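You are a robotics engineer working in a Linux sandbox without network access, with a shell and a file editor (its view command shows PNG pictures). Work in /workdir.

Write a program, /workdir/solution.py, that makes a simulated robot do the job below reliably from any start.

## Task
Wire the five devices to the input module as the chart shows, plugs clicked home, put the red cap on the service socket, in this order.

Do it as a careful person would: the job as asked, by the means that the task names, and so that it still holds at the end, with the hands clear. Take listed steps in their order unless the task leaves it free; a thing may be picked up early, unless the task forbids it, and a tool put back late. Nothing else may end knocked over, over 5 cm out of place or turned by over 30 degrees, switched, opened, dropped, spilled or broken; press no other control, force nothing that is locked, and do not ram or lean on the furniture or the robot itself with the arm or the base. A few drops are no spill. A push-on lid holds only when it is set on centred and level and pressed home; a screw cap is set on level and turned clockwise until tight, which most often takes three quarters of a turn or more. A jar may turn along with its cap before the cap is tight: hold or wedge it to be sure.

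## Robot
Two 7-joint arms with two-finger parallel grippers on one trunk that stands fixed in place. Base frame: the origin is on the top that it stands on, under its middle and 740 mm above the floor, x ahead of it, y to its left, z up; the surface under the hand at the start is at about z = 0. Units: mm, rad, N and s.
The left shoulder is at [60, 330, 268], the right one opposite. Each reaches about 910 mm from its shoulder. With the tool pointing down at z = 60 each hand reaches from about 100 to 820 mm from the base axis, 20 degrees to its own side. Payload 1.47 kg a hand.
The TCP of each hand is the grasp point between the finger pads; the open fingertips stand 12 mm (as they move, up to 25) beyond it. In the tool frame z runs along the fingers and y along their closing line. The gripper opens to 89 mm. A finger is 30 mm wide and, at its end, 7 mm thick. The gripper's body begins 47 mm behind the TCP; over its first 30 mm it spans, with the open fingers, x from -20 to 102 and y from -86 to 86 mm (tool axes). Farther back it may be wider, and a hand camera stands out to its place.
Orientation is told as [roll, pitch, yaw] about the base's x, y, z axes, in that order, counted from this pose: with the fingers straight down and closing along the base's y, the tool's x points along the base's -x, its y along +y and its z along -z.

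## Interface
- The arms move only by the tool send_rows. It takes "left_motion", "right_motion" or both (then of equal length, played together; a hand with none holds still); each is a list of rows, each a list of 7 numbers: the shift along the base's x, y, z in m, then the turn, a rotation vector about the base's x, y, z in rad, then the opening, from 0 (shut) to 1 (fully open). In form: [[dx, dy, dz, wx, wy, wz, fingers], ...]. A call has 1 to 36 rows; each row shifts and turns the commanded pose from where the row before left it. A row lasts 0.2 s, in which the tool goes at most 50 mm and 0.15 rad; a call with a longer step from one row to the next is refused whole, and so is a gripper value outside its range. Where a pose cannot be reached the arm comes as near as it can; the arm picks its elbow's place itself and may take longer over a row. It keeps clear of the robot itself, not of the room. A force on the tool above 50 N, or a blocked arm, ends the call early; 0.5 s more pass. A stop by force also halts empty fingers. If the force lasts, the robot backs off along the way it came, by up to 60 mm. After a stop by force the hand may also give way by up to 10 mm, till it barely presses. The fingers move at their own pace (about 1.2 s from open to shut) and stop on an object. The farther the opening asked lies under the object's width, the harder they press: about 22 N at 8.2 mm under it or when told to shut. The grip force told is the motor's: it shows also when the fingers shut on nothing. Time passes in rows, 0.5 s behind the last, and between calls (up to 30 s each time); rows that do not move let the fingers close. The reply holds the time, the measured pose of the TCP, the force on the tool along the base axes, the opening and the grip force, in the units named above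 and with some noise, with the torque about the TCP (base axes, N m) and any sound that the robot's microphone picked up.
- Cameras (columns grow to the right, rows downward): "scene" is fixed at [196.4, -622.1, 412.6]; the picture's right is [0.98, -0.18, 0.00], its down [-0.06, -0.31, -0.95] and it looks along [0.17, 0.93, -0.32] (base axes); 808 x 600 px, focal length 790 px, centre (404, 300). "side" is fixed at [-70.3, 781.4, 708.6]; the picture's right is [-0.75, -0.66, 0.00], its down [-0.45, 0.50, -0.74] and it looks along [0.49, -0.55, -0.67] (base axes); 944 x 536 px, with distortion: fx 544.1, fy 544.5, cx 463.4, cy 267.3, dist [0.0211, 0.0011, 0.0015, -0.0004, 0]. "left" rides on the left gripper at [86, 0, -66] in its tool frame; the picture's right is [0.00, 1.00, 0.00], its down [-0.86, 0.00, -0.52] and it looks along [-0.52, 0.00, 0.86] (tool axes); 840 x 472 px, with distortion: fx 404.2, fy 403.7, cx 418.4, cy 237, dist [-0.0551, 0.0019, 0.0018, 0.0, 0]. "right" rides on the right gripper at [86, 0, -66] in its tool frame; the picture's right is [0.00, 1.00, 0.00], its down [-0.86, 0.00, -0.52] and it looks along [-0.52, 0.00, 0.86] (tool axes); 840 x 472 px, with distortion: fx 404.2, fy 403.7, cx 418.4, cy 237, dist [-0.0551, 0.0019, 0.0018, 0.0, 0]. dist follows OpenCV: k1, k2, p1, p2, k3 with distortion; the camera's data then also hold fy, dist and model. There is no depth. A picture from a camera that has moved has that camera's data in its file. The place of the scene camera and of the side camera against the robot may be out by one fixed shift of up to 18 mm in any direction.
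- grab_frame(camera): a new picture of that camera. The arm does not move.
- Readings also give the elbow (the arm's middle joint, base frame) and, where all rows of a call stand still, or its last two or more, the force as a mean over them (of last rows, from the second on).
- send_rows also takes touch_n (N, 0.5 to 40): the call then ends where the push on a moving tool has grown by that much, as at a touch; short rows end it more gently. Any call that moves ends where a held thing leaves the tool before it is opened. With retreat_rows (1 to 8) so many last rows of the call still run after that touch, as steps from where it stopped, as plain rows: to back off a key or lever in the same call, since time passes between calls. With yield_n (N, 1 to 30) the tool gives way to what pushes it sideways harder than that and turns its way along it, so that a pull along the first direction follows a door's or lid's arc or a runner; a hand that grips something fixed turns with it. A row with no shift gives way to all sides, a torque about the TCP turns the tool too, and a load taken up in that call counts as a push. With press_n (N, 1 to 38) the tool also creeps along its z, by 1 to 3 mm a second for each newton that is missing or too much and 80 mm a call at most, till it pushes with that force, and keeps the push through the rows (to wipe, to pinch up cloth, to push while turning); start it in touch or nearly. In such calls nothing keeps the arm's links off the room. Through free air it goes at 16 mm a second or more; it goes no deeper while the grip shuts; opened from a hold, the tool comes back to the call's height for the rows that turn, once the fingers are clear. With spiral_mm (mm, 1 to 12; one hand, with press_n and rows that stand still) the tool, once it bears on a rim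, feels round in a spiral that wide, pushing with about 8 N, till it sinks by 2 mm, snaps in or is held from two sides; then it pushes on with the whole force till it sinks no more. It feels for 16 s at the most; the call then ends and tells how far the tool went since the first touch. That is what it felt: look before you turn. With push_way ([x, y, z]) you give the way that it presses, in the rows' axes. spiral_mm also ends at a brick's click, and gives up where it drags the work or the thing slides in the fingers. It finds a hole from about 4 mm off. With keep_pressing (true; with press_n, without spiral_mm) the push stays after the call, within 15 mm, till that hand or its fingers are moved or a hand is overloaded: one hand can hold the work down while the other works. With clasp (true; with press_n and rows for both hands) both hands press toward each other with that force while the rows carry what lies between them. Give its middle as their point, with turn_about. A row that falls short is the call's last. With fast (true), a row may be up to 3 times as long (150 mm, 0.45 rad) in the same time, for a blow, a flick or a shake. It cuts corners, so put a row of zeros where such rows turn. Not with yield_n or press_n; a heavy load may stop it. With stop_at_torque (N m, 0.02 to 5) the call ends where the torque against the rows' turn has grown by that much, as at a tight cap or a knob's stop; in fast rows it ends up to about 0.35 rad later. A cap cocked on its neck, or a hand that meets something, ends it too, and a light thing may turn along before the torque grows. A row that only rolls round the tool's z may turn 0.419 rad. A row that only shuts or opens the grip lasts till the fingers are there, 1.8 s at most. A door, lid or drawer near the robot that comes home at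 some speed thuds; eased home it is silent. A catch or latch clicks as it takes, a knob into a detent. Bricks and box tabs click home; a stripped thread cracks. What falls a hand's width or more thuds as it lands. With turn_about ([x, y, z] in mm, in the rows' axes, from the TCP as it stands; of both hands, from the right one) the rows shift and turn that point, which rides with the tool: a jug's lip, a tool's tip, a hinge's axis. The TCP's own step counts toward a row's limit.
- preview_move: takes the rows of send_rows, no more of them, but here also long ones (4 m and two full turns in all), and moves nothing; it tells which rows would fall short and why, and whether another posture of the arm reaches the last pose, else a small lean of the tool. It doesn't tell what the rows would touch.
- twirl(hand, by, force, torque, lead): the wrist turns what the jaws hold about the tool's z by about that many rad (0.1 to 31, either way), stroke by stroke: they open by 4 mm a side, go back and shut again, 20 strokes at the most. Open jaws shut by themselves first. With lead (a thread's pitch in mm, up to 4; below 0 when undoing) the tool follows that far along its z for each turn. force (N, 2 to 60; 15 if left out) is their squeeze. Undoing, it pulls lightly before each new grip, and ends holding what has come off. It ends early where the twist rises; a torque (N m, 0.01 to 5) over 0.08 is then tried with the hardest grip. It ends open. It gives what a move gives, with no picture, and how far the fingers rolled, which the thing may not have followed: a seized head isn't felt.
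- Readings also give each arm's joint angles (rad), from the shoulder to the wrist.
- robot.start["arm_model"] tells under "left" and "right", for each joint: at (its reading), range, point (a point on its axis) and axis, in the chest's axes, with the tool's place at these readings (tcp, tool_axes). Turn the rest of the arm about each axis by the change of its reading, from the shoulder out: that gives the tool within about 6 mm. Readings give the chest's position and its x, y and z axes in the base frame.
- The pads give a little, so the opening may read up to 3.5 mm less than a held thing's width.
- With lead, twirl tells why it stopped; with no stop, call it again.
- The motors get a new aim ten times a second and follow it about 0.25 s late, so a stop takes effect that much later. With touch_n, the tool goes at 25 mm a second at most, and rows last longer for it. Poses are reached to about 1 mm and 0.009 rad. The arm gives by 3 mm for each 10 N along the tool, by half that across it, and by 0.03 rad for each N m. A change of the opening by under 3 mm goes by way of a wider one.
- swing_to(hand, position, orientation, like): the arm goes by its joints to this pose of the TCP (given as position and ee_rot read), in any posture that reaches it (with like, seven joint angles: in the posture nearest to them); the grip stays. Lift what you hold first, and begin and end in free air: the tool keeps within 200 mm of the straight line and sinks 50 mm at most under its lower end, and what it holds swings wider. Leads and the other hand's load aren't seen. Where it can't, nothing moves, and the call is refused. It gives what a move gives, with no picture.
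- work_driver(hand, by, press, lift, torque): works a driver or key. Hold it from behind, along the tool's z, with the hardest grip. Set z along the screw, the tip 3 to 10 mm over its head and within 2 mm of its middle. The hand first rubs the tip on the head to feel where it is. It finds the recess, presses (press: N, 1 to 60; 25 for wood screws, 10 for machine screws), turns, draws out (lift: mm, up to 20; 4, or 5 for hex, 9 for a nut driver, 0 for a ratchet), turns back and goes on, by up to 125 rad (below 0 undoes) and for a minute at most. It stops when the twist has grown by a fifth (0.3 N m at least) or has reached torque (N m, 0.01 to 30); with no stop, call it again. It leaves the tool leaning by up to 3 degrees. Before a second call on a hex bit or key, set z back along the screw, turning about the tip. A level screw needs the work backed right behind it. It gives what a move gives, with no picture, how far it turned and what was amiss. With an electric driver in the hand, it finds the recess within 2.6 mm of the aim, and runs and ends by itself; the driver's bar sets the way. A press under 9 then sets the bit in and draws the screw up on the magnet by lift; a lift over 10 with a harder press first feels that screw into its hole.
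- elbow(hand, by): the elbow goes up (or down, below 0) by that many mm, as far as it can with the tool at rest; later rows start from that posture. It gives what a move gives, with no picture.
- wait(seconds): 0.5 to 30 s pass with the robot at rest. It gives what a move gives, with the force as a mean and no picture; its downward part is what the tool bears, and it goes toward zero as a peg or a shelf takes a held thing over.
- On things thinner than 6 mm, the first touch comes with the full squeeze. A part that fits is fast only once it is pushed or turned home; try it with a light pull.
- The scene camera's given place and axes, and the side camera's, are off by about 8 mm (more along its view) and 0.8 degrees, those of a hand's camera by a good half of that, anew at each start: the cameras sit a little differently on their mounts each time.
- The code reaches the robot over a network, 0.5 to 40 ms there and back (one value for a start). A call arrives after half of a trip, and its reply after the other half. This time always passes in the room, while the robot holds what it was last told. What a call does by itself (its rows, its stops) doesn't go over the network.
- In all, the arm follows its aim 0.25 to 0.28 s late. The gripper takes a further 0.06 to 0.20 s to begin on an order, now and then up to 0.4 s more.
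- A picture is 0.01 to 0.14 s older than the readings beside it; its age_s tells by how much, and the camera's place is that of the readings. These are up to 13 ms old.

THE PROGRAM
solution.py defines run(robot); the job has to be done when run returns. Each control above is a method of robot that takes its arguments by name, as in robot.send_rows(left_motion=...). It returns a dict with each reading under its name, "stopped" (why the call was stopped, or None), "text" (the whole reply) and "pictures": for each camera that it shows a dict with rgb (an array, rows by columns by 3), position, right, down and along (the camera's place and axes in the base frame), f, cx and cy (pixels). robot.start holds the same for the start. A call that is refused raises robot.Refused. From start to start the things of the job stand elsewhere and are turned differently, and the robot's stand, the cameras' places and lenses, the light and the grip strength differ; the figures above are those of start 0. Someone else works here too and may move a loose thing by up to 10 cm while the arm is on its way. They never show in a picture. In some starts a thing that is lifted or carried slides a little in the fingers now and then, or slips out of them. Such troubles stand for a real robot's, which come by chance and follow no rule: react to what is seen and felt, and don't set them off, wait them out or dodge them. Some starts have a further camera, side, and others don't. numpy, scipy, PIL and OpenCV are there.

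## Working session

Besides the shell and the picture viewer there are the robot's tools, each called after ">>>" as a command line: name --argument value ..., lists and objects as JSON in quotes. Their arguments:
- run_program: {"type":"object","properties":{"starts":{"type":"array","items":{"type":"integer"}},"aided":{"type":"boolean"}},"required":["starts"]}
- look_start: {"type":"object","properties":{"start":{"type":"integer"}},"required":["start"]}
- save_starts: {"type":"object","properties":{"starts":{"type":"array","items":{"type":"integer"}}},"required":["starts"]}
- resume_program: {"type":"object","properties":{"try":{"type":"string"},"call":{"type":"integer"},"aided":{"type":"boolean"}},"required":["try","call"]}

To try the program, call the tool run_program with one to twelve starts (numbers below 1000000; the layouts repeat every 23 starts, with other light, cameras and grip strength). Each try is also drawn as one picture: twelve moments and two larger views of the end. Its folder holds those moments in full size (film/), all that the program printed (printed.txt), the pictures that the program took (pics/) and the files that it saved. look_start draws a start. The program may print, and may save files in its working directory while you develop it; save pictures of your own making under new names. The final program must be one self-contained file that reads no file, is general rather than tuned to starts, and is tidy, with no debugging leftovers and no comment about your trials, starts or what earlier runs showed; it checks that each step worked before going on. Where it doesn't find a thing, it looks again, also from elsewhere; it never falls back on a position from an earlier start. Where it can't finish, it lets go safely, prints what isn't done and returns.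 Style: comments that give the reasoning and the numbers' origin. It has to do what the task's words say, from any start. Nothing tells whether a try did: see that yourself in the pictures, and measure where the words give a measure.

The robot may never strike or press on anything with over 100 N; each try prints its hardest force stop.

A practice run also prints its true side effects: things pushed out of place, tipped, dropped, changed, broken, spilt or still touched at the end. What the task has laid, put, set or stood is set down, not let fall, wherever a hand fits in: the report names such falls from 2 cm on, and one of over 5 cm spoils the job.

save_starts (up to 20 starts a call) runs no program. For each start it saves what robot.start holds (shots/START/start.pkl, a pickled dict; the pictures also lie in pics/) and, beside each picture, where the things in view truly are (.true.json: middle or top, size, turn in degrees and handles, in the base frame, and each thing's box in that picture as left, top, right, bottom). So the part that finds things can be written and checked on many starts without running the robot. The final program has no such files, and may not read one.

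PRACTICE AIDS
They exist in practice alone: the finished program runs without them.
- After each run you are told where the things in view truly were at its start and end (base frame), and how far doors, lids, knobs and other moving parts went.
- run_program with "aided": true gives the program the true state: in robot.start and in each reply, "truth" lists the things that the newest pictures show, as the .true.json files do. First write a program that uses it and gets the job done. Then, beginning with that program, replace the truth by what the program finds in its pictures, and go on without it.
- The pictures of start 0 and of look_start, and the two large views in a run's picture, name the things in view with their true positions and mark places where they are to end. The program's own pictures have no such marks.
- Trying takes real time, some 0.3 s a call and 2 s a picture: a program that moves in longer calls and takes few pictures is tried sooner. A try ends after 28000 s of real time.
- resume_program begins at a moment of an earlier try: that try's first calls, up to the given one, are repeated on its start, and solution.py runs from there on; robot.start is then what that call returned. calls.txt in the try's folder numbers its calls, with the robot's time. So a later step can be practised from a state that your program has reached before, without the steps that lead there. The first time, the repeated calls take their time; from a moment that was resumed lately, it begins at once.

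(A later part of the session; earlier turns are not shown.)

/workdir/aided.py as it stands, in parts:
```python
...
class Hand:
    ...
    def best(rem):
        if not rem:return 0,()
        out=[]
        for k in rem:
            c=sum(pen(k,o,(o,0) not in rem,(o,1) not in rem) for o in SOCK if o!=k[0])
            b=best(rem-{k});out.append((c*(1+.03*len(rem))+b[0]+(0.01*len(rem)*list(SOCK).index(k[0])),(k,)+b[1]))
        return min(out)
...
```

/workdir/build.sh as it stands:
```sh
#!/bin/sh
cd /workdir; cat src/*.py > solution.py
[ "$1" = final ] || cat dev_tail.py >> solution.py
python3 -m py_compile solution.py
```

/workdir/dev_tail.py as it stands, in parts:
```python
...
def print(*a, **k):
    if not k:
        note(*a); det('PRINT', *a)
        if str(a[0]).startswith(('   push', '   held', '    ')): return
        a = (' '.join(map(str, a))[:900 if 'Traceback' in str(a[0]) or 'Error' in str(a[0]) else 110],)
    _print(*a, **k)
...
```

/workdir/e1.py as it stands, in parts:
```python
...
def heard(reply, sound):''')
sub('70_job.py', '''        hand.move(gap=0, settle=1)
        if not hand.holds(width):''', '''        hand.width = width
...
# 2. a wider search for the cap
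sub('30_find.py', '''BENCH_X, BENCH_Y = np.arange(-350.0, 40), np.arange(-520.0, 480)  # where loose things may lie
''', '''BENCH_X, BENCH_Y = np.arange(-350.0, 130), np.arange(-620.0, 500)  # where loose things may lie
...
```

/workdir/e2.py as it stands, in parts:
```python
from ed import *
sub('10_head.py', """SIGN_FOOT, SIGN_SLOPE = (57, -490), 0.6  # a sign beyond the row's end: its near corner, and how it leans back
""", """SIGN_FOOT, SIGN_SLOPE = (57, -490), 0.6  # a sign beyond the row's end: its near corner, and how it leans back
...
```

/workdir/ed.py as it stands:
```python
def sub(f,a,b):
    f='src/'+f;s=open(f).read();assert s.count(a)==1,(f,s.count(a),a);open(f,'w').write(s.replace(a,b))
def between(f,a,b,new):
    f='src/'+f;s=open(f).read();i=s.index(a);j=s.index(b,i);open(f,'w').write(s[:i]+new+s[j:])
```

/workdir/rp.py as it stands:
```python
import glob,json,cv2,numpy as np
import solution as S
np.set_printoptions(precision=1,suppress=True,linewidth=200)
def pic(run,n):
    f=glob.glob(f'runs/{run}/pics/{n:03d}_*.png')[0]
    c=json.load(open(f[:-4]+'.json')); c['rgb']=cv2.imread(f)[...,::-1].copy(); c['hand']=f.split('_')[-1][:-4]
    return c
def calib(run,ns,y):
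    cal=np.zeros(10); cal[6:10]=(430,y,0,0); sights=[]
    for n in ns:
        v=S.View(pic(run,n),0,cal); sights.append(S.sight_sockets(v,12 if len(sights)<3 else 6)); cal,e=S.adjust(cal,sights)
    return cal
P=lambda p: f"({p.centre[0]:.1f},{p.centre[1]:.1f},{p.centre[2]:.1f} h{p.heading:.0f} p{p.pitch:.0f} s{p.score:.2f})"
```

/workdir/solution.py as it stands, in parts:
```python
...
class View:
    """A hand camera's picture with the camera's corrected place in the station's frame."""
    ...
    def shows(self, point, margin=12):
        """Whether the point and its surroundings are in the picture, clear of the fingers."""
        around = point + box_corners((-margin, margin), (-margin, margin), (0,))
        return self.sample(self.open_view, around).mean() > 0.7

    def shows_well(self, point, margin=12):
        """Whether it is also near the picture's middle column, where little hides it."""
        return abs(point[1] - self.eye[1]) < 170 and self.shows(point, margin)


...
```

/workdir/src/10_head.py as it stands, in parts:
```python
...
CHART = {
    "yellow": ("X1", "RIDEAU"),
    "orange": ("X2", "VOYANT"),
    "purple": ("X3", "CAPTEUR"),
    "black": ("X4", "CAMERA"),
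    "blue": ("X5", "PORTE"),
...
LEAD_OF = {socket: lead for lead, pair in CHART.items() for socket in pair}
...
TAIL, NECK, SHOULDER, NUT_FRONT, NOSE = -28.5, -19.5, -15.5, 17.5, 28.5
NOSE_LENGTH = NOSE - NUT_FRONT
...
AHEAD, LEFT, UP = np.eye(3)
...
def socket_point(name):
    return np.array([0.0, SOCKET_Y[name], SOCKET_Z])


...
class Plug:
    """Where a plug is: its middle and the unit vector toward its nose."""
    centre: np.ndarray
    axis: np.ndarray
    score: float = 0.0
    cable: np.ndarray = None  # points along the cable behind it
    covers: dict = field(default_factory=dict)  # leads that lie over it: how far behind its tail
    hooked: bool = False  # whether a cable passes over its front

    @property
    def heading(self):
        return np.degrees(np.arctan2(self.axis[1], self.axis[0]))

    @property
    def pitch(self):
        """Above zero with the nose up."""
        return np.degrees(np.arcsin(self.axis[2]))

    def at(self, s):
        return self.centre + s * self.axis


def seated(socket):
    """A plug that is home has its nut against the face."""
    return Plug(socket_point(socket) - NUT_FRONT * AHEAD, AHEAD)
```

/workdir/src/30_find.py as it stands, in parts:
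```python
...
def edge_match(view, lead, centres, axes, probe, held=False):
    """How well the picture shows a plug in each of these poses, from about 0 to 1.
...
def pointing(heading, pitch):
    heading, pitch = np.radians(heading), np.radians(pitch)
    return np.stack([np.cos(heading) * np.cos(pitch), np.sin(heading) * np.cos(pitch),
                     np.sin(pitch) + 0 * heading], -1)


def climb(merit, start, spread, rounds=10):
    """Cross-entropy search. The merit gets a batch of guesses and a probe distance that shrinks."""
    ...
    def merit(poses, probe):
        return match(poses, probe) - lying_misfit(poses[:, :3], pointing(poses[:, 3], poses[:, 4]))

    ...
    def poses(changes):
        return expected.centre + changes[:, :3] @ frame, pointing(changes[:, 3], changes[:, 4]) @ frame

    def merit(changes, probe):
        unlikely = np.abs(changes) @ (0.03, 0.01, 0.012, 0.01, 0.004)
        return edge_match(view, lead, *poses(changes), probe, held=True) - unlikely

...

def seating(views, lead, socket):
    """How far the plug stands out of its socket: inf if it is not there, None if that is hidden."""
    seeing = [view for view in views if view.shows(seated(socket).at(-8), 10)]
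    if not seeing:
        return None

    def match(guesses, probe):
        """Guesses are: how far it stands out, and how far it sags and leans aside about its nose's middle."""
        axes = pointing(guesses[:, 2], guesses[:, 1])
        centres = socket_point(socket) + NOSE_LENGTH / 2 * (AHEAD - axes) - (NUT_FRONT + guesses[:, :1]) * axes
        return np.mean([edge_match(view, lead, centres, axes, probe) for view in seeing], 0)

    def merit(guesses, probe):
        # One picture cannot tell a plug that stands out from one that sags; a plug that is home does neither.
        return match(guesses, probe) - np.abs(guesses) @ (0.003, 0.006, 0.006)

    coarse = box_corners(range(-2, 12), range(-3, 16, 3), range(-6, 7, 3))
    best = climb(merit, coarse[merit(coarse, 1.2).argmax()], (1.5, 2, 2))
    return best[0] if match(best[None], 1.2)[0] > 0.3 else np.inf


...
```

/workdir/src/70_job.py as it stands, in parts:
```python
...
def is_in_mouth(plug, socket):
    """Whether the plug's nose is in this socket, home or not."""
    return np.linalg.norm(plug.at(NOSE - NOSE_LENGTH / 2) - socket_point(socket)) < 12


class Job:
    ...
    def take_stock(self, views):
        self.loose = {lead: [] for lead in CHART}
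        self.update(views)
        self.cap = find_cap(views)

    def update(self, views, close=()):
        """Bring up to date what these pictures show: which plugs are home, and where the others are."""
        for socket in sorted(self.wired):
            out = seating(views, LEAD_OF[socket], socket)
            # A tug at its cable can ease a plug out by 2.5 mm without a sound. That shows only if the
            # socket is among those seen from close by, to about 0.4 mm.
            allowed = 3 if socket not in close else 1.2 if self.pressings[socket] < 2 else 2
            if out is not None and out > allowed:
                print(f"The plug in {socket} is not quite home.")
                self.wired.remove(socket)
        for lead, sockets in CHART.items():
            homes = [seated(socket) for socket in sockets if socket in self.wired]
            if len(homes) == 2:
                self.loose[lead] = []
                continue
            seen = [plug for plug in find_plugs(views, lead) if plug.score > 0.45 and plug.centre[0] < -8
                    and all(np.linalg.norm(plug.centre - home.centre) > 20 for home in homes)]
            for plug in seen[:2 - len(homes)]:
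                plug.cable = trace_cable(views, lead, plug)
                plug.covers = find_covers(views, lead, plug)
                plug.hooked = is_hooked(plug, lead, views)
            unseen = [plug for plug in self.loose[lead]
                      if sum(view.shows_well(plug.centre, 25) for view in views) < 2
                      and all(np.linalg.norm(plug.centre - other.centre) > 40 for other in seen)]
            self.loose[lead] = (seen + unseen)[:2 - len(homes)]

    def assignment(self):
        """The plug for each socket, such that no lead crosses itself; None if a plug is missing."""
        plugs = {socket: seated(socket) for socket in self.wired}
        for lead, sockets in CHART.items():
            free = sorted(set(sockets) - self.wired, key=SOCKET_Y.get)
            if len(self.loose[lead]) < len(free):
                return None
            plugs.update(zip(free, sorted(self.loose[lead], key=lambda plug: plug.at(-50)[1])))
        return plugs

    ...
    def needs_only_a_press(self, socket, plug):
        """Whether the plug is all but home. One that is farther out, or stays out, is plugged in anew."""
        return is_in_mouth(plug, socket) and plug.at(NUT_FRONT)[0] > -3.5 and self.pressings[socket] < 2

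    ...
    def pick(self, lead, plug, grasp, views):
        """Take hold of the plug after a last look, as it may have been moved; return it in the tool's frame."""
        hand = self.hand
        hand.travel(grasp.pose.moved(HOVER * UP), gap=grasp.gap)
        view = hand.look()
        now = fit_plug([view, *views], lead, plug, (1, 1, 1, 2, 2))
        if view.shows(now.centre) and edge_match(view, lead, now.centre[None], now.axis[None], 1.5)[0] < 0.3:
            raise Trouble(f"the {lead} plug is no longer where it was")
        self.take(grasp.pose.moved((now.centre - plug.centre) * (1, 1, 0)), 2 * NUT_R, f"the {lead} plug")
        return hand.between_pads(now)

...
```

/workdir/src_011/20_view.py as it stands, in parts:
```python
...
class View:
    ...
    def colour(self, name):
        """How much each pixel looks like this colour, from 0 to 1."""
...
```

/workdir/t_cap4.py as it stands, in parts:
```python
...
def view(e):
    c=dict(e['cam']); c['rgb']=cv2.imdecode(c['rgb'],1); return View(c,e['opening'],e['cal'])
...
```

```bash
cd /workdir && cp solution.py /workdir/solution_040.bak && python3 - <<'E'
from ed import *
sub('10_head.py','''    def at(self, s):
        return self.centre + s * self.axis
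''','''    @property
    def stands_out(self):
        """How far its nut is from the faces."""
        return -self.at(NUT_FRONT)[0]

    def at(self, s):
        return self.centre + s * self.axis
''')
sub('30_find.py','''def seating(views, lead, socket):
    """How far the plug stands out of its socket: inf if it is not there, None if that is hidden."""
''','''IN_SOCKET = 0.3  # an empty socket scores up to 0.2; the faintest plug, black on black, 0.35 and more


def fit_in_socket(views, socket):
    """The plug as it sits in this socket, with a low score if it is not there; None if that is hidden."""
''')
between('30_find.py','''    def match(guesses, probe):
        """Guesses are: how far it stands out''','''    def merit(guesses, probe):
        # One picture cannot tell''','''    def poses(guesses):
        """Guesses are: how far it stands out, and how far it sags and leans aside about its nose's middle."""
        axes = pointing(guesses[:, 2], guesses[:, 1])
        return socket_point(socket) + NOSE_LENGTH / 2 * (AHEAD - axes) - (NUT_FRONT + guesses[:, :1]) * axes, axes

    def match(guesses, probe):
        return np.mean([edge_match(view, LEAD_OF[socket], *poses(guesses), probe) for view in seeing], 0)

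''')
sub('30_find.py','''    best = climb(merit, coarse[merit(coarse, 1.2).argmax()], (1.5, 2, 2))
    return best[0] if match(best[None], 1.2)[0] > 0.3 else np.inf
''','''    best = climb(merit, coarse[merit(coarse, 1.2).argmax()], (1.5, 2, 2))[None]
    centre, axis = poses(best)
    return Plug(centre[0], axis[0], match(best, 1.2)[0])
''')
sub('70_job.py','''            out = seating(views, LEAD_OF[socket], socket)
''','''            plug = fit_in_socket(views, socket)
''')
sub('70_job.py','''            if out is not None and out > allowed:
                print(f"The plug in {socket} is not quite home.")
                self.wired.remove(socket)
''','''            if plug and (plug.score < IN_SOCKET or plug.stands_out > allowed):
                print(f"The plug in {socket} is not quite home.")
                self.doubt(socket)
''')
sub('70_job.py','''            for plug in seen[:2 - len(homes)]:
''','''            # The open search can miss a plug before a housing of its own colour.
            for socket in sockets:
                was_there, is_seen = (any(is_in_mouth(plug, socket) for plug in plugs)
                                      for plugs in (self.loose[lead], seen))
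                lodged = was_there and not is_seen and socket not in self.wired and fit_in_socket(views, socket)
                if lodged and lodged.score >= IN_SOCKET:
                    seen.append(lodged)
            for plug in seen[:2 - len(homes)]:
''')
sub('70_job.py','''    def assignment(self):
''','''    def doubt(self, socket):
        """Count a wired plug as loose again, last known to be in its socket."""
        self.wired.remove(socket)
        self.loose[LEAD_OF[socket]].append(seated(socket))

    def assignment(self):
''')
sub('70_job.py','''                    self.wired.remove(socket)
                    self.loose[LEAD_OF[socket]].append(seated(socket))

    # ---''','''                    self.doubt(socket)

    # ---''')
sub('70_job.py','plug.at(NUT_FRONT)[0] > -3.5 and','plug.stands_out < 3.5 and')
sub('70_job.py','''        if view.shows(now.centre) and edge_match(view, lead, now.centre[None], now.axis[None], 1.5)[0] < 0.3:
''','''        # One that sticks in a socket stays there, and from here it may have no outline against its housing.
        telling = view.shows(now.centre) and not any(is_in_mouth(plug, socket) for socket in CHART[lead])
        if telling and edge_match(view, lead, now.centre[None], now.axis[None], 1.5)[0] < 0.3:
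''')
E
grep -n "def update" -A48 src/70_job.py; tail -c 200 src/30_find.py; head -c 200 src/40_plan.py;  tail -c 100 src/60_grasp.py
```

```text
105:    def update(self, views, close=()):
106-        """Bring up to date what these pictures show: which plugs are home, and where the others are."""
107-        for socket in sorted(self.wired):
108-            plug = fit_in_socket(views, socket)
109-            # A tug at its cable can ease a plug out by 2.5 mm without a sound. That shows only if the
110-            # socket is among those seen from close by, to about 0.4 mm.
111-            allowed = 3 if socket not in close else 1.2 if self.pressings[socket] < 2 else 2
112-            if plug and (plug.score < IN_SOCKET or plug.stands_out > allowed):
113-                print(f"The plug in {socket} is not quite home.")
114-                self.doubt(socket)
115-        for lead, sockets in CHART.items():
116-            homes = [seated(socket) for socket in sockets if socket in self.wired]
117-            if len(homes) == 2:
118-                self.loose[lead] = []
119-                continue
120-            seen = [plug for plug in find_plugs(views, lead) if plug.score > 0.45 and plug.centre[0] < -8
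121-                    and all(np.linalg.norm(plug.centre - home.centre) > 20 for home in homes)]
122-            # The open search can miss a plug before a housing of its own colour.
123-            for socket in sockets:
124-                was_there, is_seen = (any(is_in_mouth(plug, socket) for plug in plugs)
125-                                      for plugs in (self.loose[lead], seen))
126-                lodged = was_there and not is_seen and socket not in self.wired and fit_in_socket(views, socket)
127-                if lodged and lodged.score >= IN_SOCKET:
128-                    seen.append(lodged)
129-            for plug in seen[:2 - len(homes)]:
130-                plug.cable = trace_cable(views, lead, plug)
131-                plug.covers = find_covers(views, lead, plug)
132-                plug.hooked = is_hooked(plug, lead, views)
133-            unseen = [plug for plug in self.loose[lead]
134-                      if sum(view.shows_well(plug.centre, 25) for view in views) < 2
135-                      and all(np.linalg.norm(plug.centre - other.centre) > 40 for other in seen)]
136-            self.loose[lead] = (seen + unseen)[:2 - len(homes)]
137-
138-    def doubt(self, socket):
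139-        """Count a wired plug as loose again, last known to be in its socket."""
140-        self.wired.remove(socket)
141-        self.loose[LEAD_OF[socket]].append(seated(socket))
142-
143-    def assignment(self):
144-        """The plug for each socket, such that no lead crosses itself; None if a plug is missing."""
145-        plugs = {socket: seated(socket) for socket in self.wired}
146-        for lead, sockets in CHART.items():
147-            free = sorted(set(sockets) - self.wired, key=SOCKET_Y.get)
148-            if len(self.loose[lead]) < len(free):
149-                return None
150-            plugs.update(zip(free, sorted(self.loose[lead], key=lambda plug: plug.at(-50)[1])))
151-        return plugs
152-
153-    def choose_move(self, favourite=None):
)]
            cap = max(caps, key=lambda cap: cap.score + 0.03 * cap.axis[2])
            if cap.score > (best.score if best else 0.55):
                best = tell_ends(seeing, cap)
    return best
# ---------------------------------------------------------------- the order of the plugs
#
# The leads are light and stiff, and a seated plug pops out when some 5 N bear on its tail. So the
# order m(start, low), lane(end, low), lane(end, last),
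            end.at_height(last), end.moved(25 * UP)]
```

```bash
cd /workdir && python3 - <<'E'
from ed import *
sub('70_job.py','''not quite home.")
                self.doubt(socket)
''','''not quite home.")
                self.wired.remove(socket)
''')
between('70_job.py','''            # The open search can miss''','''            for plug in seen[:2 - len(homes)]:''','')
between('70_job.py','''            unseen = [plug for plug in self.loose[lead]''','''    def assignment(self):''','''            # That search can miss a plug before a housing of its own colour, so the sockets get a look, too.
            fits = {socket: fit_in_socket(views, socket) for socket in sockets if socket not in self.wired}
            lodged = [fit for fit in fits.values() if fit and fit.score >= IN_SOCKET]
            unseen = [plug for plug in self.loose[lead]
                      if sum(view.shows_well(plug.centre, 25) for view in views) < 2
                      and not any(fit and is_in_mouth(plug, socket) for socket, fit in fits.items())]
            more = [plug for plug in unseen + lodged
                    if all(np.linalg.norm(plug.centre - other.centre) > 40 for other in seen)]
            self.loose[lead] = (seen + more)[:2 - len(homes)]

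''')
sub('70_job.py','''                    self.doubt(socket)
''','''                    self.wired.remove(socket)
                    self.loose[LEAD_OF[socket]].append(seated(socket))
''')
for f in('src/30_find.py','src/60_grasp.py'):
    s=open(f).read().rstrip('\n')+'\n\n\n'; open(f,'w').write(s)
E
./build.sh final && python3 chk.py && diff solution_040.bak solution.py; cat > t_141b.py <<'E'
from rp import *
import time,types
run='040_start141'
cal={'left':calib(run,[5,9,12,15],100),'right':calib(run,[27,31,34,37,41],100)}
def V(n,gap=88.7):
    c=pic(run,n); return S.View(c,gap,cal[c['hand']])
job=S.Job(types.SimpleNamespace(start={},Refused=KeyError))
for ns,gap in (((450,452),88.7),((503,505),88.7),((555,557),88.7),((584,586),88.7),((589,592,594,597,599,601),0),((606,608),88.7),((629,631),88.7),((778,780),88.7),((805,807),88.7),((901,903),88.7)):
    job.wired=set(S.SOCKET_Y)-{'CAMERA','PORTE'}; job.loose={l:[] for l in S.CHART}
    t=time.time(); job.update([V(n,gap) for n in ns])
    print(ns,{l:[P(p) for p in v] for l,v in job.loose.items() if v},[job.needs_only_a_press('CAMERA',p) for p in job.loose['black']],round(time.time()-t,1))
# the first survey: nothing may be found in any socket
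job.wired=set(); t=time.time()
vs=[V(n,0) for n in (18,20,22,43,45,47)]
job.take_stock(vs); print(round(time.time()-t,1),{l:[P(p) for p in v] for l,v in job.loose.items()})
print({s:round(float(S.fit_in_socket(vs,s).score),2) for s in S.SOCKET_Y})
E
python3 t_141b.py
```

```text
undefined set()
unused set()
attr? set()
long [] 1994
104a105,109
>     @property
>     def stands_out(self):
>         """How far its nut is from the faces."""
>         return -self.at(NUT_FRONT)[0]
> 
508,509c513,517
< def seating(views, lead, socket):
<     """How far the plug stands out of its socket: inf if it is not there, None if that is hidden."""
---
> IN_SOCKET = 0.3  # an empty socket scores up to 0.2; the faintest plug, black on black, 0.35 and more
> 
> 
> def fit_in_socket(views, socket):
>     """The plug as it sits in this socket, with a low score if it is not there; None if that is hidden."""
514c522
<     def match(guesses, probe):
---
>     def poses(guesses):
517,518c525,528
<         centres = socket_point(socket) + NOSE_LENGTH / 2 * (AHEAD - axes) - (NUT_FRONT + guesses[:, :1]) * axes
<         return np.mean([edge_match(view, lead, centres, axes, probe) for view in seeing], 0)
---
>         return socket_point(socket) + NOSE_LENGTH / 2 * (AHEAD - axes) - (NUT_FRONT + guesses[:, :1]) * axes, axes
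> 
>     def match(guesses, probe):
>         return np.mean([edge_match(view, LEAD_OF[socket], *poses(guesses), probe) for view in seeing], 0)
525,526c535,537
<     best = climb(merit, coarse[merit(coarse, 1.2).argmax()], (1.5, 2, 2))
<     return best[0] if match(best[None], 1.2)[0] > 0.3 else np.inf
---
>     best = climb(merit, coarse[merit(coarse, 1.2).argmax()], (1.5, 2, 2))[None]
>     centre, axis = poses(best)
>     return Plug(centre[0], axis[0], match(best, 1.2)[0])
658a670,671
> 
> 
1307a1321,1322
> 
> 
1415c1430
<             out = seating(views, LEAD_OF[socket], socket)
---
>             plug = fit_in_socket(views, socket)
1419c1434
<             if out is not None and out > allowed:
---
>             if plug and (plug.score < IN_SOCKET or plug.stands_out > allowed):
1432a1448,1450
>             # That search can miss a plug before a housing of its own colour, so the sockets get a look, too.
>             fits = {socket: fit_in_socket(views, socket) for socket in sockets if socket not in self.wired}
>             lodged = [fit for fit in fits.values() if fit and fit.score >= IN_SOCKET]
1435,1436c1453,1456
<                       and all(np.linalg.norm(plug.centre - other.centre) > 40 for other in seen)]
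<             self.loose[lead] = (seen + unseen)[:2 - len(homes)]
---
>                       and not any(fit and is_in_mouth(plug, socket) for socket, fit in fits.items())]
>             more = [plug for plug in unseen + lodged
>                     if all(np.linalg.norm(plug.centre - other.centre) > 40 for other in seen)]
>             self.loose[lead] = (seen + more)[:2 - len(homes)]
1645c1665
<         return is_in_mouth(plug, socket) and plug.at(NUT_FRONT)[0] > -3.5 and self.pressings[socket] < 2
---
>         return is_in_mouth(plug, socket) and plug.stands_out < 3.5 and self.pressings[socket] < 2
1745c1765,1767
<         if view.shows(now.centre) and edge_match(view, lead, now.centre[None], now.axis[None], 1.5)[0] < 0.3:
---
>         # One that sticks in a socket stays there, and from here it may have no outline against its housing.
>         telling = view.shows(now.centre) and not any(is_in_mouth(plug, socket) for socket in CHART[lead])
>         if telling and edge_match(view, lead, now.centre[None], now.axis[None], 1.5)[0] < 0.3:
(450, 452) {'black': ['(-22.1,-269.6,42.1 h3 p-0 s0.71)'], 'blue': ['(-92.9,-324.6,7.7 h-77 p-2 s0.91)']} [np.False_] 1.6
(503, 505) {'black': ['(-17.3,-269.1,46.6 h4 p9 s0.59)'], 'blue': ['(-93.0,-324.9,8.0 h-77 p-2 s0.88)']} [True] 1.5
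(555, 557) {'black': ['(-14.6,-269.8,42.3 h-1 p8 s0.55)'], 'blue': ['(-93.3,-324.8,8.4 h-76 p-3 s0.91)']} [True] 1.1
(584, 586) {'black': ['(-17.7,-270.0,45.6 h0 p-2 s0.40)'], 'blue': ['(-126.3,-281.7,8.2 h-64 p-2 s0.96)']} [True] 1.2
(589, 592, 594, 597, 599, 601) {'black': ['(-17.1,-269.6,46.7 h1 p0 s0.64)'], 'blue': ['(-126.4,-281.7,8.1 h-65 p-1 s0.76)']} [True] 4.0
(606, 608) {'black': ['(-17.4,-270.1,45.3 h0 p-1 s0.39)'], 'blue': ['(-126.6,-281.6,8.9 h-64 p-4 s0.95)']} [True] 1.0
(629, 631) {'black': ['(-17.1,-270.0,45.2 h0 p-0 s0.38)'], 'blue': ['(-126.2,-281.8,8.2 h-65 p-1 s0.94)']} [True] 1.4
(778, 780) {'black': ['(-17.4,-270.1,45.4 h0 p-1 s0.40)'], 'blue': ['(-126.1,-281.7,7.6 h-64 p-1 s0.94)']} [True] 1.1
(805, 807) {'black': ['(-17.6,-270.0,45.4 h0 p-1 s0.41)'], 'blue': ['(-126.3,-281.6,8.1 h-64 p-1 s0.95)']} [True] 1.1
(901, 903) {'black': ['(-73.7,-272.9,7.5 h-28 p-1 s0.91)'], 'blue': ['(-128.0,-282.6,7.9 h-68 p-1 s0.94)']} [np.False_] 1.1
7.2 {'yellow': ['(-55.9,214.3,7.6 h8 p-1 s0.90)', '(-67.4,301.7,7.9 h8 p-1 s0.88)'], 'orange': ['(-88.2,13.7,7.7 h23 p-0 s0.89)', '(-54.3,-67.8,7.9 h22 p-0 s0.89)'], 'purple': ['(-77.9,165.2,7.8 h-10 p-1 s0.90)', '(-93.7,78.4,7.7 h-10 p-0 s0.89)'], 'black': ['(-91.9,-121.1,7.7 h9 p-0 s0.82)', '(-78.0,-208.0,7.6 h8 p-0 s0.73)'], 'blue': ['(-134.2,-261.3,8.0 h-38 p-1 s0.93)', '(-187.2,-331.1,7.8 h-38 p-1 s0.91)']}
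{'RIDEAU': 0.09, 'CAPTEUR': 0.04, 'X1': 0.05, 'X2': 0.04, 'X3': 0.05, 'X4': 0.05, 'X5': 0.05, 'VOYANT': 0.09, 'CAMERA': 0.09, 'PORTE': 0.06}
```

```bash
cd /workdir && cp -r src src_041 && md5sum solution.py
```

```text
14c9583a594c301fe17b9abf53f13d0f  solution.py
```

>>> run_program --starts '[141,146,147,148,149,150,151,152,153,154,155,156]'

```text
start 141: the program ran to its end; ended at 555 s after 362 calls; force stops 0; side effects: none; picture: runs/041_start141/film.png
truly, at the start (base frame, mm): yellow lead middle [253.0, 343.0, 3.0]; yellow plug middle [363.0, 402.0, 8.0], turned -83.0 degrees; yellow plug middle [374.0, 314.0, 8.0], turned -83.0 degrees; orange lead middle [251.0, 28.0, 3.0]; orange plug middle [342.0, 114.0, 8.0], turned -67.0 degrees; orange plug middle [376.0, 33.0, 8.0], turned -67.0 degrees; purple lead middle [229.0, 242.0, 3.0]; purple plug middle [352.0, 265.0, 8.0], turned -100.0 degrees; purple plug middle [336.0, 178.0, 8.0], turned -100.0 degrees; black lead middle [229.0, -83.0, 3.0]; black plug middle [338.0, -21.0, 8.0], turned -81.0 degrees; black plug middle [351.0, -108.0, 8.0], turned -81.0 degrees; blue lead middle [176.0, -126.0, 5.0]; blue plug middle [296.0, -161.0, 8.0], turned -128.0 degrees; blue plug middle [243.0, -231.0, 8.0], turned -127.0 degrees; service socket middle [452.0, 100.0, 90.0], turned -90.0 degrees
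truly, at the end (base frame, mm): yellow lead middle [305.0, 294.0, 24.0]; yellow plug middle [413.0, 390.0, 45.0], turned -90.0 degrees; yellow plug middle [412.0, 200.0, 46.0], turned -91.0 degrees; orange lead middle [313.0, 30.0, 25.0]; orange plug middle [413.0, 150.0, 45.0], turned -90.0 degrees; orange plug middle [412.0, -90.0, 45.0], turned -91.0 degrees; purple lead middle [307.0, 201.0, 24.0]; purple plug middle [412.0, 300.0, 46.0], turned -90.0 degrees; purple plug middle [412.0, 100.0, 46.0], turned -91.0 degrees; black lead middle [310.0, -60.0, 23.0]; black plug middle [412.0, 50.0, 46.0], turned -90.0 degrees; black plug middle [412.0, -170.0, 45.0], turned -90.0 degrees; blue lead middle [317.0, -129.0, 40.0]; blue plug middle [412.0, -250.0, 46.0], turned -63.0 degrees; blue plug middle [412.0, 0.0, 46.0], turned -90.0 degrees; service socket middle [452.0, 100.0, 90.0], turned -90.0 degrees
Setback: stopped in row 12 (right hand): the held thing left the tool; the commanded pose is now the measured one.
All ten plugs are home and the cap is on.

start 146: the program ran to its end; ended at 604 s after 388 calls; force stops 0; side effects: none; picture: runs/041_start146/film.png
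truly, at the start (base frame, mm): yellow lead middle [240.0, 460.0, 3.0]; yellow plug middle [316.0, 559.0, 8.0], turned -58.0 degrees; yellow plug middle [362.0, 484.0, 8.0], turned -58.0 degrees; orange lead middle [237.0, 220.0, 3.0]; orange plug middle [349.0, 263.0, 8.0], turned -90.0 degrees; orange plug middle [359.0, 177.0, 8.0], turned -95.0 degrees; purple lead middle [258.0, 334.0, 3.0]; purple plug middle [369.0, 392.0, 8.0], turned -83.0 degrees; purple plug middle [379.0, 304.0, 8.0], turned -83.0 degrees; black lead middle [222.0, 196.0, 4.0]; black plug middle [361.0, 216.0, 8.0], turned -100.0 degrees; black plug middle [310.0, 129.0, 8.0], turned -93.0 degrees; blue lead middle [139.0, 21.0, 3.0]; blue plug middle [263.0, 6.0, 8.0], turned -117.0 degrees; blue plug middle [223.0, -72.0, 8.0], turned -117.0 degrees; service socket middle [452.0, 250.0, 90.0], turned -90.0 degrees
truly, at the end (base frame, mm): yellow lead middle [306.0, 444.0, 24.0]; yellow plug middle [412.0, 540.0, 46.0], turned -90.0 degrees; yellow plug middle [413.0, 350.0, 45.0], turned -90.0 degrees; orange lead middle [313.0, 181.0, 25.0]; orange plug middle [413.0, 300.0, 45.0], turned -90.0 degrees; orange plug middle [412.0, 60.0, 46.0], turned -91.0 degrees; purple lead middle [307.0, 350.0, 23.0]; purple plug middle [412.0, 450.0, 46.0], turned -89.0 degrees; purple plug middle [412.0, 250.0, 46.0], turned -91.0 degrees; black lead middle [310.0, 90.0, 25.0]; black plug middle [412.0, 200.0, 46.0], turned -90.0 degrees; black plug middle [412.0, -20.0, 46.0], turned -90.0 degrees; blue lead middle [315.0, 24.0, 29.0]; blue plug middle [412.0, 150.0, 45.0], turned -91.0 degrees; blue plug middle [412.0, -100.0, 46.0], turned -90.0 degrees; service socket middle [452.0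, 250.0, 90.0], turned -90.0 degrees
All ten plugs are home and the cap is on.

start 147: the program ran to its end; ended at 744 s after 484 calls; force stops 0; side effects: none; picture: runs/041_start147/film.png
truly, at the start (base frame, mm): yellow lead middle [255.0, 398.0, 3.0]; yellow plug middle [376.0, 431.0, 8.0], turned -95.0 degrees; yellow plug middle [367.0, 343.0, 8.0], turned -95.0 degrees; orange lead middle [265.0, 79.0, 3.0]; orange plug middle [381.0, 125.0, 8.0], turned -89.0 degrees; orange plug middle [382.0, 37.0, 8.0], turned -89.0 degrees; purple lead middle [219.0, 241.0, 3.0]; purple plug middle [339.0, 275.0, 8.0], turned -95.0 degrees; purple plug middle [332.0, 187.0, 8.0], turned -95.0 degrees; black lead middle [183.0, -41.0, 3.0]; black plug middle [304.0, -10.0, 8.0], turned -96.0 degrees; black plug middle [294.0, -97.0, 8.0], turned -96.0 degrees; blue lead middle [262.0, -255.0, 3.0]; blue plug middle [379.0, -208.0, 8.0], turned -91.0 degrees; blue plug middle [377.0, -298.0, 8.0], turned -84.0 degrees; service socket middle [452.0, 100.0, 90.0], turned -90.0 degrees
truly, at the end (base frame, mm): yellow lead middle [305.0, 294.0, 24.0]; yellow plug middle [413.0, 390.0, 45.0], turned -90.0 degrees; yellow plug middle [412.0, 200.0, 46.0], turned -91.0 degrees; orange lead middle [314.0, 31.0, 23.0]; orange plug middle [412.0, 150.0, 45.0], turned -90.0 degrees; orange plug middle [412.0, -90.0, 46.0], turned -90.0 degrees; purple lead middle [307.0, 201.0, 24.0]; purple plug middle [412.0, 300.0, 45.0], turned -90.0 degrees; purple plug middle [412.0, 100.0, 45.0], turned -90.0 degrees; black lead middle [310.0, -61.0, 25.0]; black plug middle [412.0, 50.0, 46.0], turned -90.0 degrees; black plug middle [412.0, -170.0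, 46.0], turned -90.0 degrees; blue lead middle [315.0, -126.0, 29.0]; blue plug middle [412.0, 0.0, 46.0], turned -89.0 degrees; blue plug middle [412.0, -250.0, 46.0], turned -90.0 degrees; service socket middle [452.0, 100.0, 90.0], turned -90.0 degrees
Setback: stopped in row 8 (right hand): the held thing left the tool; the commanded pose is now the measured one.
Setback: the cap does not go on.
All ten plugs are home and the cap is on.

start 148: the program ran to its end; ended at 612 s after 404 calls; force stops 0; side effects: none; picture: runs/041_start148/film.png
truly, at the start (base frame, mm): yellow lead middle [149.0, 148.0, 3.0]; yellow plug middle [260.0, 205.0, 8.0], turned -84.0 degrees; yellow plug middle [270.0, 117.0, 8.0], turned -84.0 degrees; orange lead middle [212.0, -56.0, 3.0]; orange plug middle [313.0, 17.0, 8.0], turned -75.0 degrees; orange plug middle [337.0, -67.0, 8.0], turned -76.0 degrees; purple lead middle [259.0, 162.0, 7.0]; purple plug middle [380.0, 188.0, 8.0], turned -101.0 degrees; purple plug middle [363.0, 101.0, 8.0], turned -101.0 degrees; black lead middle [229.0, -88.0, 4.0]; black plug middle [362.0, -125.0, 8.0], turned -119.0 degrees; black plug middle [284.0, -188.0, 8.0], turned -125.0 degrees; blue lead middle [260.0, -301.0, 3.0]; blue plug middle [375.0, -253.0, 8.0], turned -88.0 degrees; blue plug middle [379.0, -340.0, 8.0], turned -88.0 degrees; service socket middle [452.0, 0.0, 90.0], turned -90.0 degrees
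truly, at the end (base frame, mm): yellow lead middle [306.0, 199.0, 25.0]; yellow plug middle [412.0, 290.0, 45.0], turned -90.0 degrees; yellow plug middle [412.0, 100.0, 46.0], turned -91.0 degrees; orange lead middle [314.0, -71.0, 23.0]; orange plug middle [412.0, 50.0, 46.0], turned -89.0 degrees; orange plug middle [412.0, -190.0, 46.0], turned -89.0 degrees; purple lead middle [307.0, 98.0, 23.0]; purple plug middle [412.0, 200.0, 45.0], turned -90.0 degrees; purple plug middle [412.0, 0.0, 45.0], turned -91.0 degrees; black lead middle [310.0, -159.0, 25.0]; black plug middle [412.0, -50.0, 46.0], turned -91.0 degrees; black plug middle [412.0, -270.0, 46.0], turned -91.0 degrees; blue lead middle [315.0, -226.0, 28.0]; blue plug middle [412.0, -100.0, 46.0], turned -89.0 degrees; blue plug middle [412.0, -350.0, 46.0], turned -90.0 degrees; service socket middle [452.0, 0.0, 90.0], turned -90.0 degrees
All ten plugs are home and the cap is on.

start 149: the program ran to its end; ended at 477 s after 314 calls; force stops 0; side effects: none; picture: runs/041_start149/film.png
truly, at the start (base frame, mm): yellow lead middle [250.0, 512.0, 4.0]; yellow plug middle [357.0, 578.0, 8.0], turned -74.0 degrees; yellow plug middle [370.0, 506.0, 8.0], turned -77.0 degrees; orange lead middle [213.0, 223.0, 5.0]; orange plug middle [327.0, 274.0, 8.0], turned -85.0 degrees; orange plug middle [333.0, 188.0, 8.0], turned -88.0 degrees; purple lead middle [263.0, 448.0, 4.0]; purple plug middle [382.0, 441.0, 8.0], turned -116.0 degrees; purple plug middle [359.0, 360.0, 8.0], turned -114.0 degrees; black lead middle [245.0, 139.0, 3.0]; black plug middle [369.0, 128.0, 8.0], turned -116.0 degrees; black plug middle [331.0, 49.0, 8.0], turned -116.0 degrees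; blue lead middle [207.0, -91.0, 3.0]; blue plug middle [302.0, -10.0, 8.0], turned -70.0 degrees; blue plug middle [332.0, -93.0, 8.0], turned -70.0 degrees; service socket middle [452.0, 250.0, 90.0], turned -90.0 degrees
truly, at the end (base frame, mm): yellow lead middle [305.0, 445.0, 24.0]; yellow plug middle [412.0, 540.0, 46.0], turned -90.0 degrees; yellow plug middle [413.0, 350.0, 45.0], turned -90.0 degrees; orange lead middle [313.0, 180.0, 25.0]; orange plug middle [412.0, 300.0, 46.0], turned -90.0 degrees; orange plug middle [412.0, 60.0, 45.0], turned -91.0 degrees; purple lead middle [306.0, 350.0, 27.0]; purple plug middle [413.0, 450.0, 45.0], turned -90.0 degrees; purple plug middle [412.0, 250.0, 46.0], turned -90.0 degrees; black lead middle [310.0, 90.0, 24.0]; black plug middle [412.0, 200.0, 45.0], turned -90.0 degrees; black plug middle [412.0, -20.0, 46.0], turned -90.0 degrees; blue lead middle [315.0, 24.0, 30.0]; blue plug middle [412.0, 150.0, 46.0], turned -90.0 degrees; blue plug middle [412.0, -100.0, 46.0], turned -90.0 degrees; service socket middle [452.0, 250.0, 90.0], turned -90.0 degrees
All ten plugs are home and the cap is on.

start 150: the program ran to its end; ended at 631 s after 430 calls; force stops 0; side effects: none; picture: runs/041_start150/film.png
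truly, at the start (base frame, mm): yellow lead middle [165.0, 124.0, 5.0]; yellow plug middle [274.0, 184.0, 8.0], turned -82.0 degrees; yellow plug middle [287.0, 97.0, 8.0], turned -82.0 degrees; orange lead middle [237.0, -70.0, 3.0]; orange plug middle [334.0, 8.0, 8.0], turned -72.0 degrees; orange plug middle [361.0, -76.0, 8.0], turned -72.0 degrees; purple lead middle [256.0, 85.0, 3.0]; purple plug middle [369.0, 138.0, 8.0], turned -86.0 degrees; purple plug middle [376.0, 50.0, 8.0], turned -85.0 degrees; black lead middle [255.0, -197.0, 3.0]; black plug middle [355.0, -123.0, 8.0], turned -74.0 degrees; black plug middle [379.0, -207.0, 8.0], turned -74.0 degrees; blue lead middle [248.0, -320.0, 3.0]; blue plug middle [361.0, -267.0, 8.0], turned -86.0 degrees; blue plug middle [368.0, -355.0, 8.0], turned -86.0 degrees; service socket middle [452.0, 0.0, 90.0], turned -90.0 degrees
truly, at the end (base frame, mm): yellow lead middle [305.0, 194.0, 24.0]; yellow plug middle [412.0, 290.0, 46.0], turned -90.0 degrees; yellow plug middle [412.0, 100.0, 46.0], turned -90.0 degrees; orange lead middle [313.0, -71.0, 27.0]; orange plug middle [412.0, 50.0, 46.0], turned -89.0 degrees; orange plug middle [412.0, -190.0, 45.0], turned -90.0 degrees; purple lead middle [307.0, 101.0, 24.0]; purple plug middle [412.0, 200.0, 45.0], turned -90.0 degrees; purple plug middle [412.0, 0.0, 46.0], turned -91.0 degrees; black lead middle [310.0, -160.0, 24.0]; black plug middle [412.0, -50.0, 46.0], turned -90.0 degrees; black plug middle [412.0, -270.0, 45.0], turned -90.0 degrees; blue lead middle [315.0, -226.0, 27.0]; blue plug middle [412.0, -100.0, 46.0], turned -89.0 degrees; blue plug middle [412.0, -350.0, 45.0], turned -90.0 degrees; service socket middle [452.0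, 0.0, 90.0], turned -90.0 degrees
The plug in CAMERA is not quite home.
The plug in PORTE is not quite home.
The plug in VOYANT is not quite home.
All ten plugs are home and the cap is on.

start 151: the program ran to its end; ended at 481 s after 310 calls; force stops 0; side effects: none; picture: runs/041_start151/film.png
truly, at the start (base frame, mm): yellow lead middle [238.0, 367.0, 3.0]; yellow plug middle [347.0, 429.0, 8.0], turned -81.0 degrees; yellow plug middle [360.0, 342.0, 8.0], turned -81.0 degrees; orange lead middle [207.0, 110.0, 3.0]; orange plug middle [321.0, 161.0, 8.0], turned -87.0 degrees; orange plug middle [326.0, 73.0, 8.0], turned -87.0 degrees; purple lead middle [226.0, 227.0, 3.0]; purple plug middle [334.0, 290.0, 8.0], turned -81.0 degrees; purple plug middle [348.0, 203.0, 8.0], turned -81.0 degrees; black lead middle [204.0, 65.0, 4.0]; black plug middle [318.0, 115.0, 8.0], turned -87.0 degrees; black plug middle [323.0, 28.0, 8.0], turned -86.0 degrees; blue lead middle [215.0, -83.0, 3.0]; blue plug middle [334.0, -45.0, 8.0], turned -93.0 degrees; blue plug middle [330.0, -133.0, 8.0], turned -93.0 degrees; service socket middle [452.0, 150.0, 90.0], turned -90.0 degrees
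truly, at the end (base frame, mm): yellow lead middle [305.0, 344.0, 24.0]; yellow plug middle [412.0, 440.0, 46.0], turned -89.0 degrees; yellow plug middle [413.0, 250.0, 45.0], turned -90.0 degrees; orange lead middle [313.0, 80.0, 29.0]; orange plug middle [412.0, 200.0, 46.0], turned -89.0 degrees; orange plug middle [412.0, -40.0, 46.0], turned -90.0 degrees; purple lead middle [307.0, 250.0, 24.0]; purple plug middle [412.0, 350.0, 46.0], turned -90.0 degrees; purple plug middle [412.0, 150.0, 46.0], turned -90.0 degrees; black lead middle [309.0, -11.0, 24.0]; black plug middle [411.0, 100.0, 46.0], turned -89.0 degrees; black plug middle [412.0, -120.0, 45.0], turned -90.0 degrees; blue lead middle [316.0, -76.0, 25.0]; blue plug middle [412.0, 50.0, 46.0], turned -90.0 degrees; blue plug middle [412.0, -200.0, 45.0], turned -90.0 degrees; service socket middle [452.0, 150.0, 90.0], turned -90.0 degrees
All ten plugs are home and the cap is on.

start 152: the program ran to its end; ended at 455 s after 288 calls; force stops 0; side effects: none; picture: runs/041_start152/film.png
truly, at the start (base frame, mm): yellow lead middle [208.0, 507.0, 3.0]; yellow plug middle [332.0, 489.0, 8.0], turned -119.0 degrees; yellow plug middle [289.0, 412.0, 8.0], turned -119.0 degrees; orange lead middle [216.0, 191.0, 3.0]; orange plug middle [340.0, 208.0, 8.0], turned -103.0 degrees; orange plug middle [320.0, 122.0, 8.0], turned -103.0 degrees; purple lead middle [246.0, 349.0, 3.0]; purple plug middle [369.0, 373.0, 8.0], turned -100.0 degrees; purple plug middle [353.0, 286.0, 8.0], turned -100.0 degrees; black lead middle [193.0, 59.0, 3.0]; black plug middle [318.0, 71.0, 8.0], turned -105.0 degrees; black plug middle [295.0, -14.0, 8.0], turned -105.0 degrees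; blue lead middle [212.0, -50.0, 3.0]; blue plug middle [335.0, -75.0, 8.0], turned -122.0 degrees; blue plug middle [288.0, -150.0, 8.0], turned -122.0 degrees; service socket middle [452.0, 200.0, 90.0], turned -90.0 degrees
truly, at the end (base frame, mm): yellow lead middle [305.0, 394.0, 25.0]; yellow plug middle [412.0, 490.0, 46.0], turned -89.0 degrees; yellow plug middle [412.0, 300.0, 46.0], turned -90.0 degrees; orange lead middle [313.0, 131.0, 27.0]; orange plug middle [412.0, 250.0, 45.0], turned -90.0 degrees; orange plug middle [412.0, 10.0, 46.0], turned -90.0 degrees; purple lead middle [306.0, 299.0, 27.0]; purple plug middle [412.0, 400.0, 46.0], turned -89.0 degrees; purple plug middle [412.0, 200.0, 46.0], turned -90.0 degrees; black lead middle [310.0, 40.0, 23.0]; black plug middle [412.0, 150.0, 45.0], turned -90.0 degrees; black plug middle [412.0, -70.0, 45.0], turned -89.0 degrees; blue lead middle [315.0, -25.0, 29.0]; blue plug middle [412.0, 100.0, 46.0], turned -89.0 degrees; blue plug middle [412.0, -150.0, 45.0], turned -89.0 degrees; service socket middle [452.0, 200.0, 90.0], turned -90.0 degrees
All ten plugs are home and the cap is on.

start 153: the program ran to its end; ended at 556 s after 387 calls; force stops 0; side effects: none; picture: runs/041_start153/film.png
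truly, at the start (base frame, mm): yellow lead middle [160.0, 196.0, 5.0]; yellow plug middle [239.0, 293.0, 8.0], turned -60.0 degrees; yellow plug middle [283.0, 217.0, 8.0], turned -61.0 degrees; orange lead middle [254.0, 76.0, 3.0]; orange plug middle [375.0, 108.0, 8.0], turned -96.0 degrees; orange plug middle [365.0, 20.0, 8.0], turned -96.0 degrees; purple lead middle [252.0, 203.0, 3.0]; purple plug middle [360.0, 266.0, 8.0], turned -80.0 degrees; purple plug middle [375.0, 179.0, 8.0], turned -80.0 degrees; black lead middle [217.0, -31.0, 3.0]; black plug middle [342.0, -22.0, 8.0], turned -106.0 degrees; black plug middle [317.0, -107.0, 8.0], turned -106.0 degrees; blue lead middle [170.0, -175.0, 3.0]; blue plug middle [294.0, -169.0, 8.0], turned -108.0 degrees; blue plug middle [268.0, -252.0, 8.0], turned -108.0 degrees; service socket middle [452.0, 100.0, 90.0], turned -90.0 degrees
truly, at the end (base frame, mm): yellow lead middle [305.0, 294.0, 25.0]; yellow plug middle [412.0, 390.0, 45.0], turned -90.0 degrees; yellow plug middle [412.0, 200.0, 45.0], turned -90.0 degrees; orange lead middle [312.0, 30.0, 28.0]; orange plug middle [412.0, 150.0, 46.0], turned -90.0 degrees; orange plug middle [412.0, -90.0, 45.0], turned -90.0 degrees; purple lead middle [307.0, 200.0, 23.0]; purple plug middle [412.0, 300.0, 45.0], turned -90.0 degrees; purple plug middle [412.0, 100.0, 45.0], turned -90.0 degrees; black lead middle [310.0, -60.0, 24.0]; black plug middle [412.0, 50.0, 46.0], turned -90.0 degrees; black plug middle [412.0, -170.0, 46.0], turned -89.0 degrees; blue lead middle [315.0, -126.0, 30.0]; blue plug middle [412.0, 0.0, 46.0], turned -90.0 degrees; blue plug middle [412.0, -250.0, 46.0], turned -90.0 degrees; service socket middle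 [452.0, 100.0, 90.0], turned -90.0 degrees
All ten plugs are home and the cap is on.

start 154: the program ran to its end; ended at 445 s after 303 calls; force stops 0; side effects: none; picture: runs/041_start154/film.png
truly, at the start (base frame, mm): yellow lead middle [246.0, 240.0, 3.0]; yellow plug middle [360.0, 291.0, 8.0], turned -87.0 degrees; yellow plug middle [366.0, 203.0, 8.0], turned -87.0 degrees; orange lead middle [254.0, 62.0, 3.0]; orange plug middle [366.0, 117.0, 8.0], turned -85.0 degrees; orange plug middle [375.0, 30.0, 8.0], turned -85.0 degrees; purple lead middle [198.0, 185.0, 5.0]; purple plug middle [312.0, 239.0, 8.0], turned -81.0 degrees; purple plug middle [317.0, 154.0, 8.0], turned -86.0 degrees; black lead middle [235.0, -109.0, 3.0]; black plug middle [327.0, -24.0, 8.0], turned -68.0 degrees; black plug middle [360.0, -105.0, 8.0], turned -68.0 degrees; blue lead middle [192.0, -175.0, 5.0]; blue plug middle [316.0, -171.0, 8.0], turned -107.0 degrees; blue plug middle [288.0, -255.0, 8.0], turned -110.0 degrees; service socket middle [452.0, 100.0, 90.0], turned -90.0 degrees
truly, at the end (base frame, mm): yellow lead middle [305.0, 294.0, 25.0]; yellow plug middle [412.0, 390.0, 46.0], turned -89.0 degrees; yellow plug middle [412.0, 200.0, 46.0], turned -90.0 degrees; orange lead middle [313.0, 30.0, 26.0]; orange plug middle [412.0, 150.0, 46.0], turned -89.0 degrees; orange plug middle [412.0, -90.0, 46.0], turned -90.0 degrees; purple lead middle [305.0, 200.0, 29.0]; purple plug middle [412.0, 300.0, 46.0], turned -90.0 degrees; purple plug middle [412.0, 100.0, 46.0], turned -91.0 degrees; black lead middle [310.0, -61.0, 24.0]; black plug middle [412.0, 50.0, 46.0], turned -90.0 degrees; black plug middle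 [412.0, -170.0, 45.0], turned -90.0 degrees; blue lead middle [315.0, -126.0, 30.0]; blue plug middle [412.0, 0.0, 46.0], turned -90.0 degrees; blue plug middle [412.0, -250.0, 45.0], turned -90.0 degrees; service socket middle [452.0, 100.0, 90.0], turned -90.0 degrees
All ten plugs are home and the cap is on.

start 155: the program ran to its end; ended at 507 s after 325 calls; force stops 0; side effects: none; picture: runs/041_start155/film.png
truly, at the start (base frame, mm): yellow lead middle [253.0, 369.0, 3.0]; yellow plug middle [338.0, 442.0, 8.0], turned -78.0 degrees; yellow plug middle [389.0, 365.0, 8.0], turned -77.0 degrees; orange lead middle [255.0, 220.0, 3.0]; orange plug middle [373.0, 259.0, 8.0], turned -92.0 degrees; orange plug middle [371.0, 171.0, 8.0], turned -93.0 degrees; purple lead middle [255.0, 356.0, 4.0]; purple plug middle [382.0, 399.0, 8.0], turned -87.0 degrees; purple plug middle [361.0, 309.0, 8.0], turned -86.0 degrees; black lead middle [239.0, 190.0, 6.0]; black plug middle [359.0, 225.0, 8.0], turned -92.0 degrees; black plug middle [354.0, 145.0, 8.0], turned -95.0 degrees; blue lead middle [244.0, 109.0, 3.0]; blue plug middle [364.0, 72.0, 8.0], turned -128.0 degrees; blue plug middle [310.0, 3.0, 8.0], turned -128.0 degrees; service socket middle [452.0, 250.0, 90.0], turned -90.0 degrees
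truly, at the end (base frame, mm): yellow lead middle [306.0, 445.0, 24.0]; yellow plug middle [412.0, 540.0, 46.0], turned -90.0 degrees; yellow plug middle [412.0, 350.0, 46.0], turned -90.0 degrees; orange lead middle [314.0, 181.0, 24.0]; orange plug middle [412.0, 300.0, 46.0], turned -90.0 degrees; orange plug middle [412.0, 60.0, 46.0], turned -90.0 degrees; purple lead middle [306.0, 350.0, 28.0]; purple plug middle [412.0, 450.0, 46.0], turned -89.0 degrees; purple plug middle [412.0, 250.0, 46.0], turned -91.0 degrees; black lead middle [310.0, 92.0, 24.0]; black plug middle [412.0, 201.0, 45.0], turned -92.0 degrees; black plug middle [412.0, -20.0, 46.0], turned -91.0 degrees; blue lead middle [316.0, 23.0, 24.0]; blue plug middle [412.0, 149.0, 45.0], turned -89.0 degrees; blue plug middle [412.0, -100.0, 46.0], turned -90.0 degrees; service socket middle [452.0, 250.0, 90.0], turned -90.0 degrees
All ten plugs are home and the cap is on.

start 156: the program ran to its end; ended at 523 s after 347 calls; force stops 0; side effects: none; picture: runs/041_start156/film.png
truly, at the start (base frame, mm): yellow lead middle [166.0, 164.0, 3.0]; yellow plug middle [241.0, 264.0, 8.0], turned -58.0 degrees; yellow plug middle [288.0, 189.0, 8.0], turned -58.0 degrees; orange lead middle [212.0, -48.0, 3.0]; orange plug middle [319.0, 17.0, 8.0], turned -79.0 degrees; orange plug middle [335.0, -70.0, 8.0], turned -79.0 degrees; purple lead middle [182.0, 6.0, 4.0]; purple plug middle [296.0, 58.0, 8.0], turned -87.0 degrees; purple plug middle [301.0, -29.0, 8.0], turned -86.0 degrees; black lead middle [211.0, -148.0, 3.0]; black plug middle [331.0, -114.0, 8.0], turned -95.0 degrees; black plug middle [323.0, -202.0, 8.0], turned -95.0 degrees; blue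 lead middle [261.0, -312.0, 3.0]; blue plug middle [373.0, -257.0, 8.0], turned -84.0 degrees; blue plug middle [382.0, -344.0, 8.0], turned -84.0 degrees; service socket middle [452.0, 0.0, 90.0], turned -90.0 degrees
truly, at the end (base frame, mm): yellow lead middle [305.0, 194.0, 25.0]; yellow plug middle [412.0, 290.0, 46.0], turned -90.0 degrees; yellow plug middle [412.0, 100.0, 46.0], turned -91.0 degrees; orange lead middle [313.0, -70.0, 26.0]; orange plug middle [412.0, 50.0, 45.0], turned -90.0 degrees; orange plug middle [412.0, -190.0, 45.0], turned -90.0 degrees; purple lead middle [305.0, 100.0, 30.0]; purple plug middle [412.0, 200.0, 46.0], turned -90.0 degrees; purple plug middle [412.0, 0.0, 45.0], turned -90.0 degrees; black lead middle [310.0, -159.0, 23.0]; black plug middle [412.0, -50.0, 45.0], turned -90.0 degrees; black plug middle [412.0, -270.0, 46.0], turned -90.0 degrees; blue lead middle [314.0, -226.0, 30.0]; blue plug middle [412.0, -100.0, 46.0], turned -90.0 degrees; blue plug middle [412.0, -350.0, 46.0], turned -90.0 degrees; service socket middle [452.0, 0.0, 90.0], turned -90.0 degrees
Setback: stopped in row 8 (right hand): the held thing left the tool; the commanded pose is now the measured one.
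All ten plugs are home and the cap is on.
```

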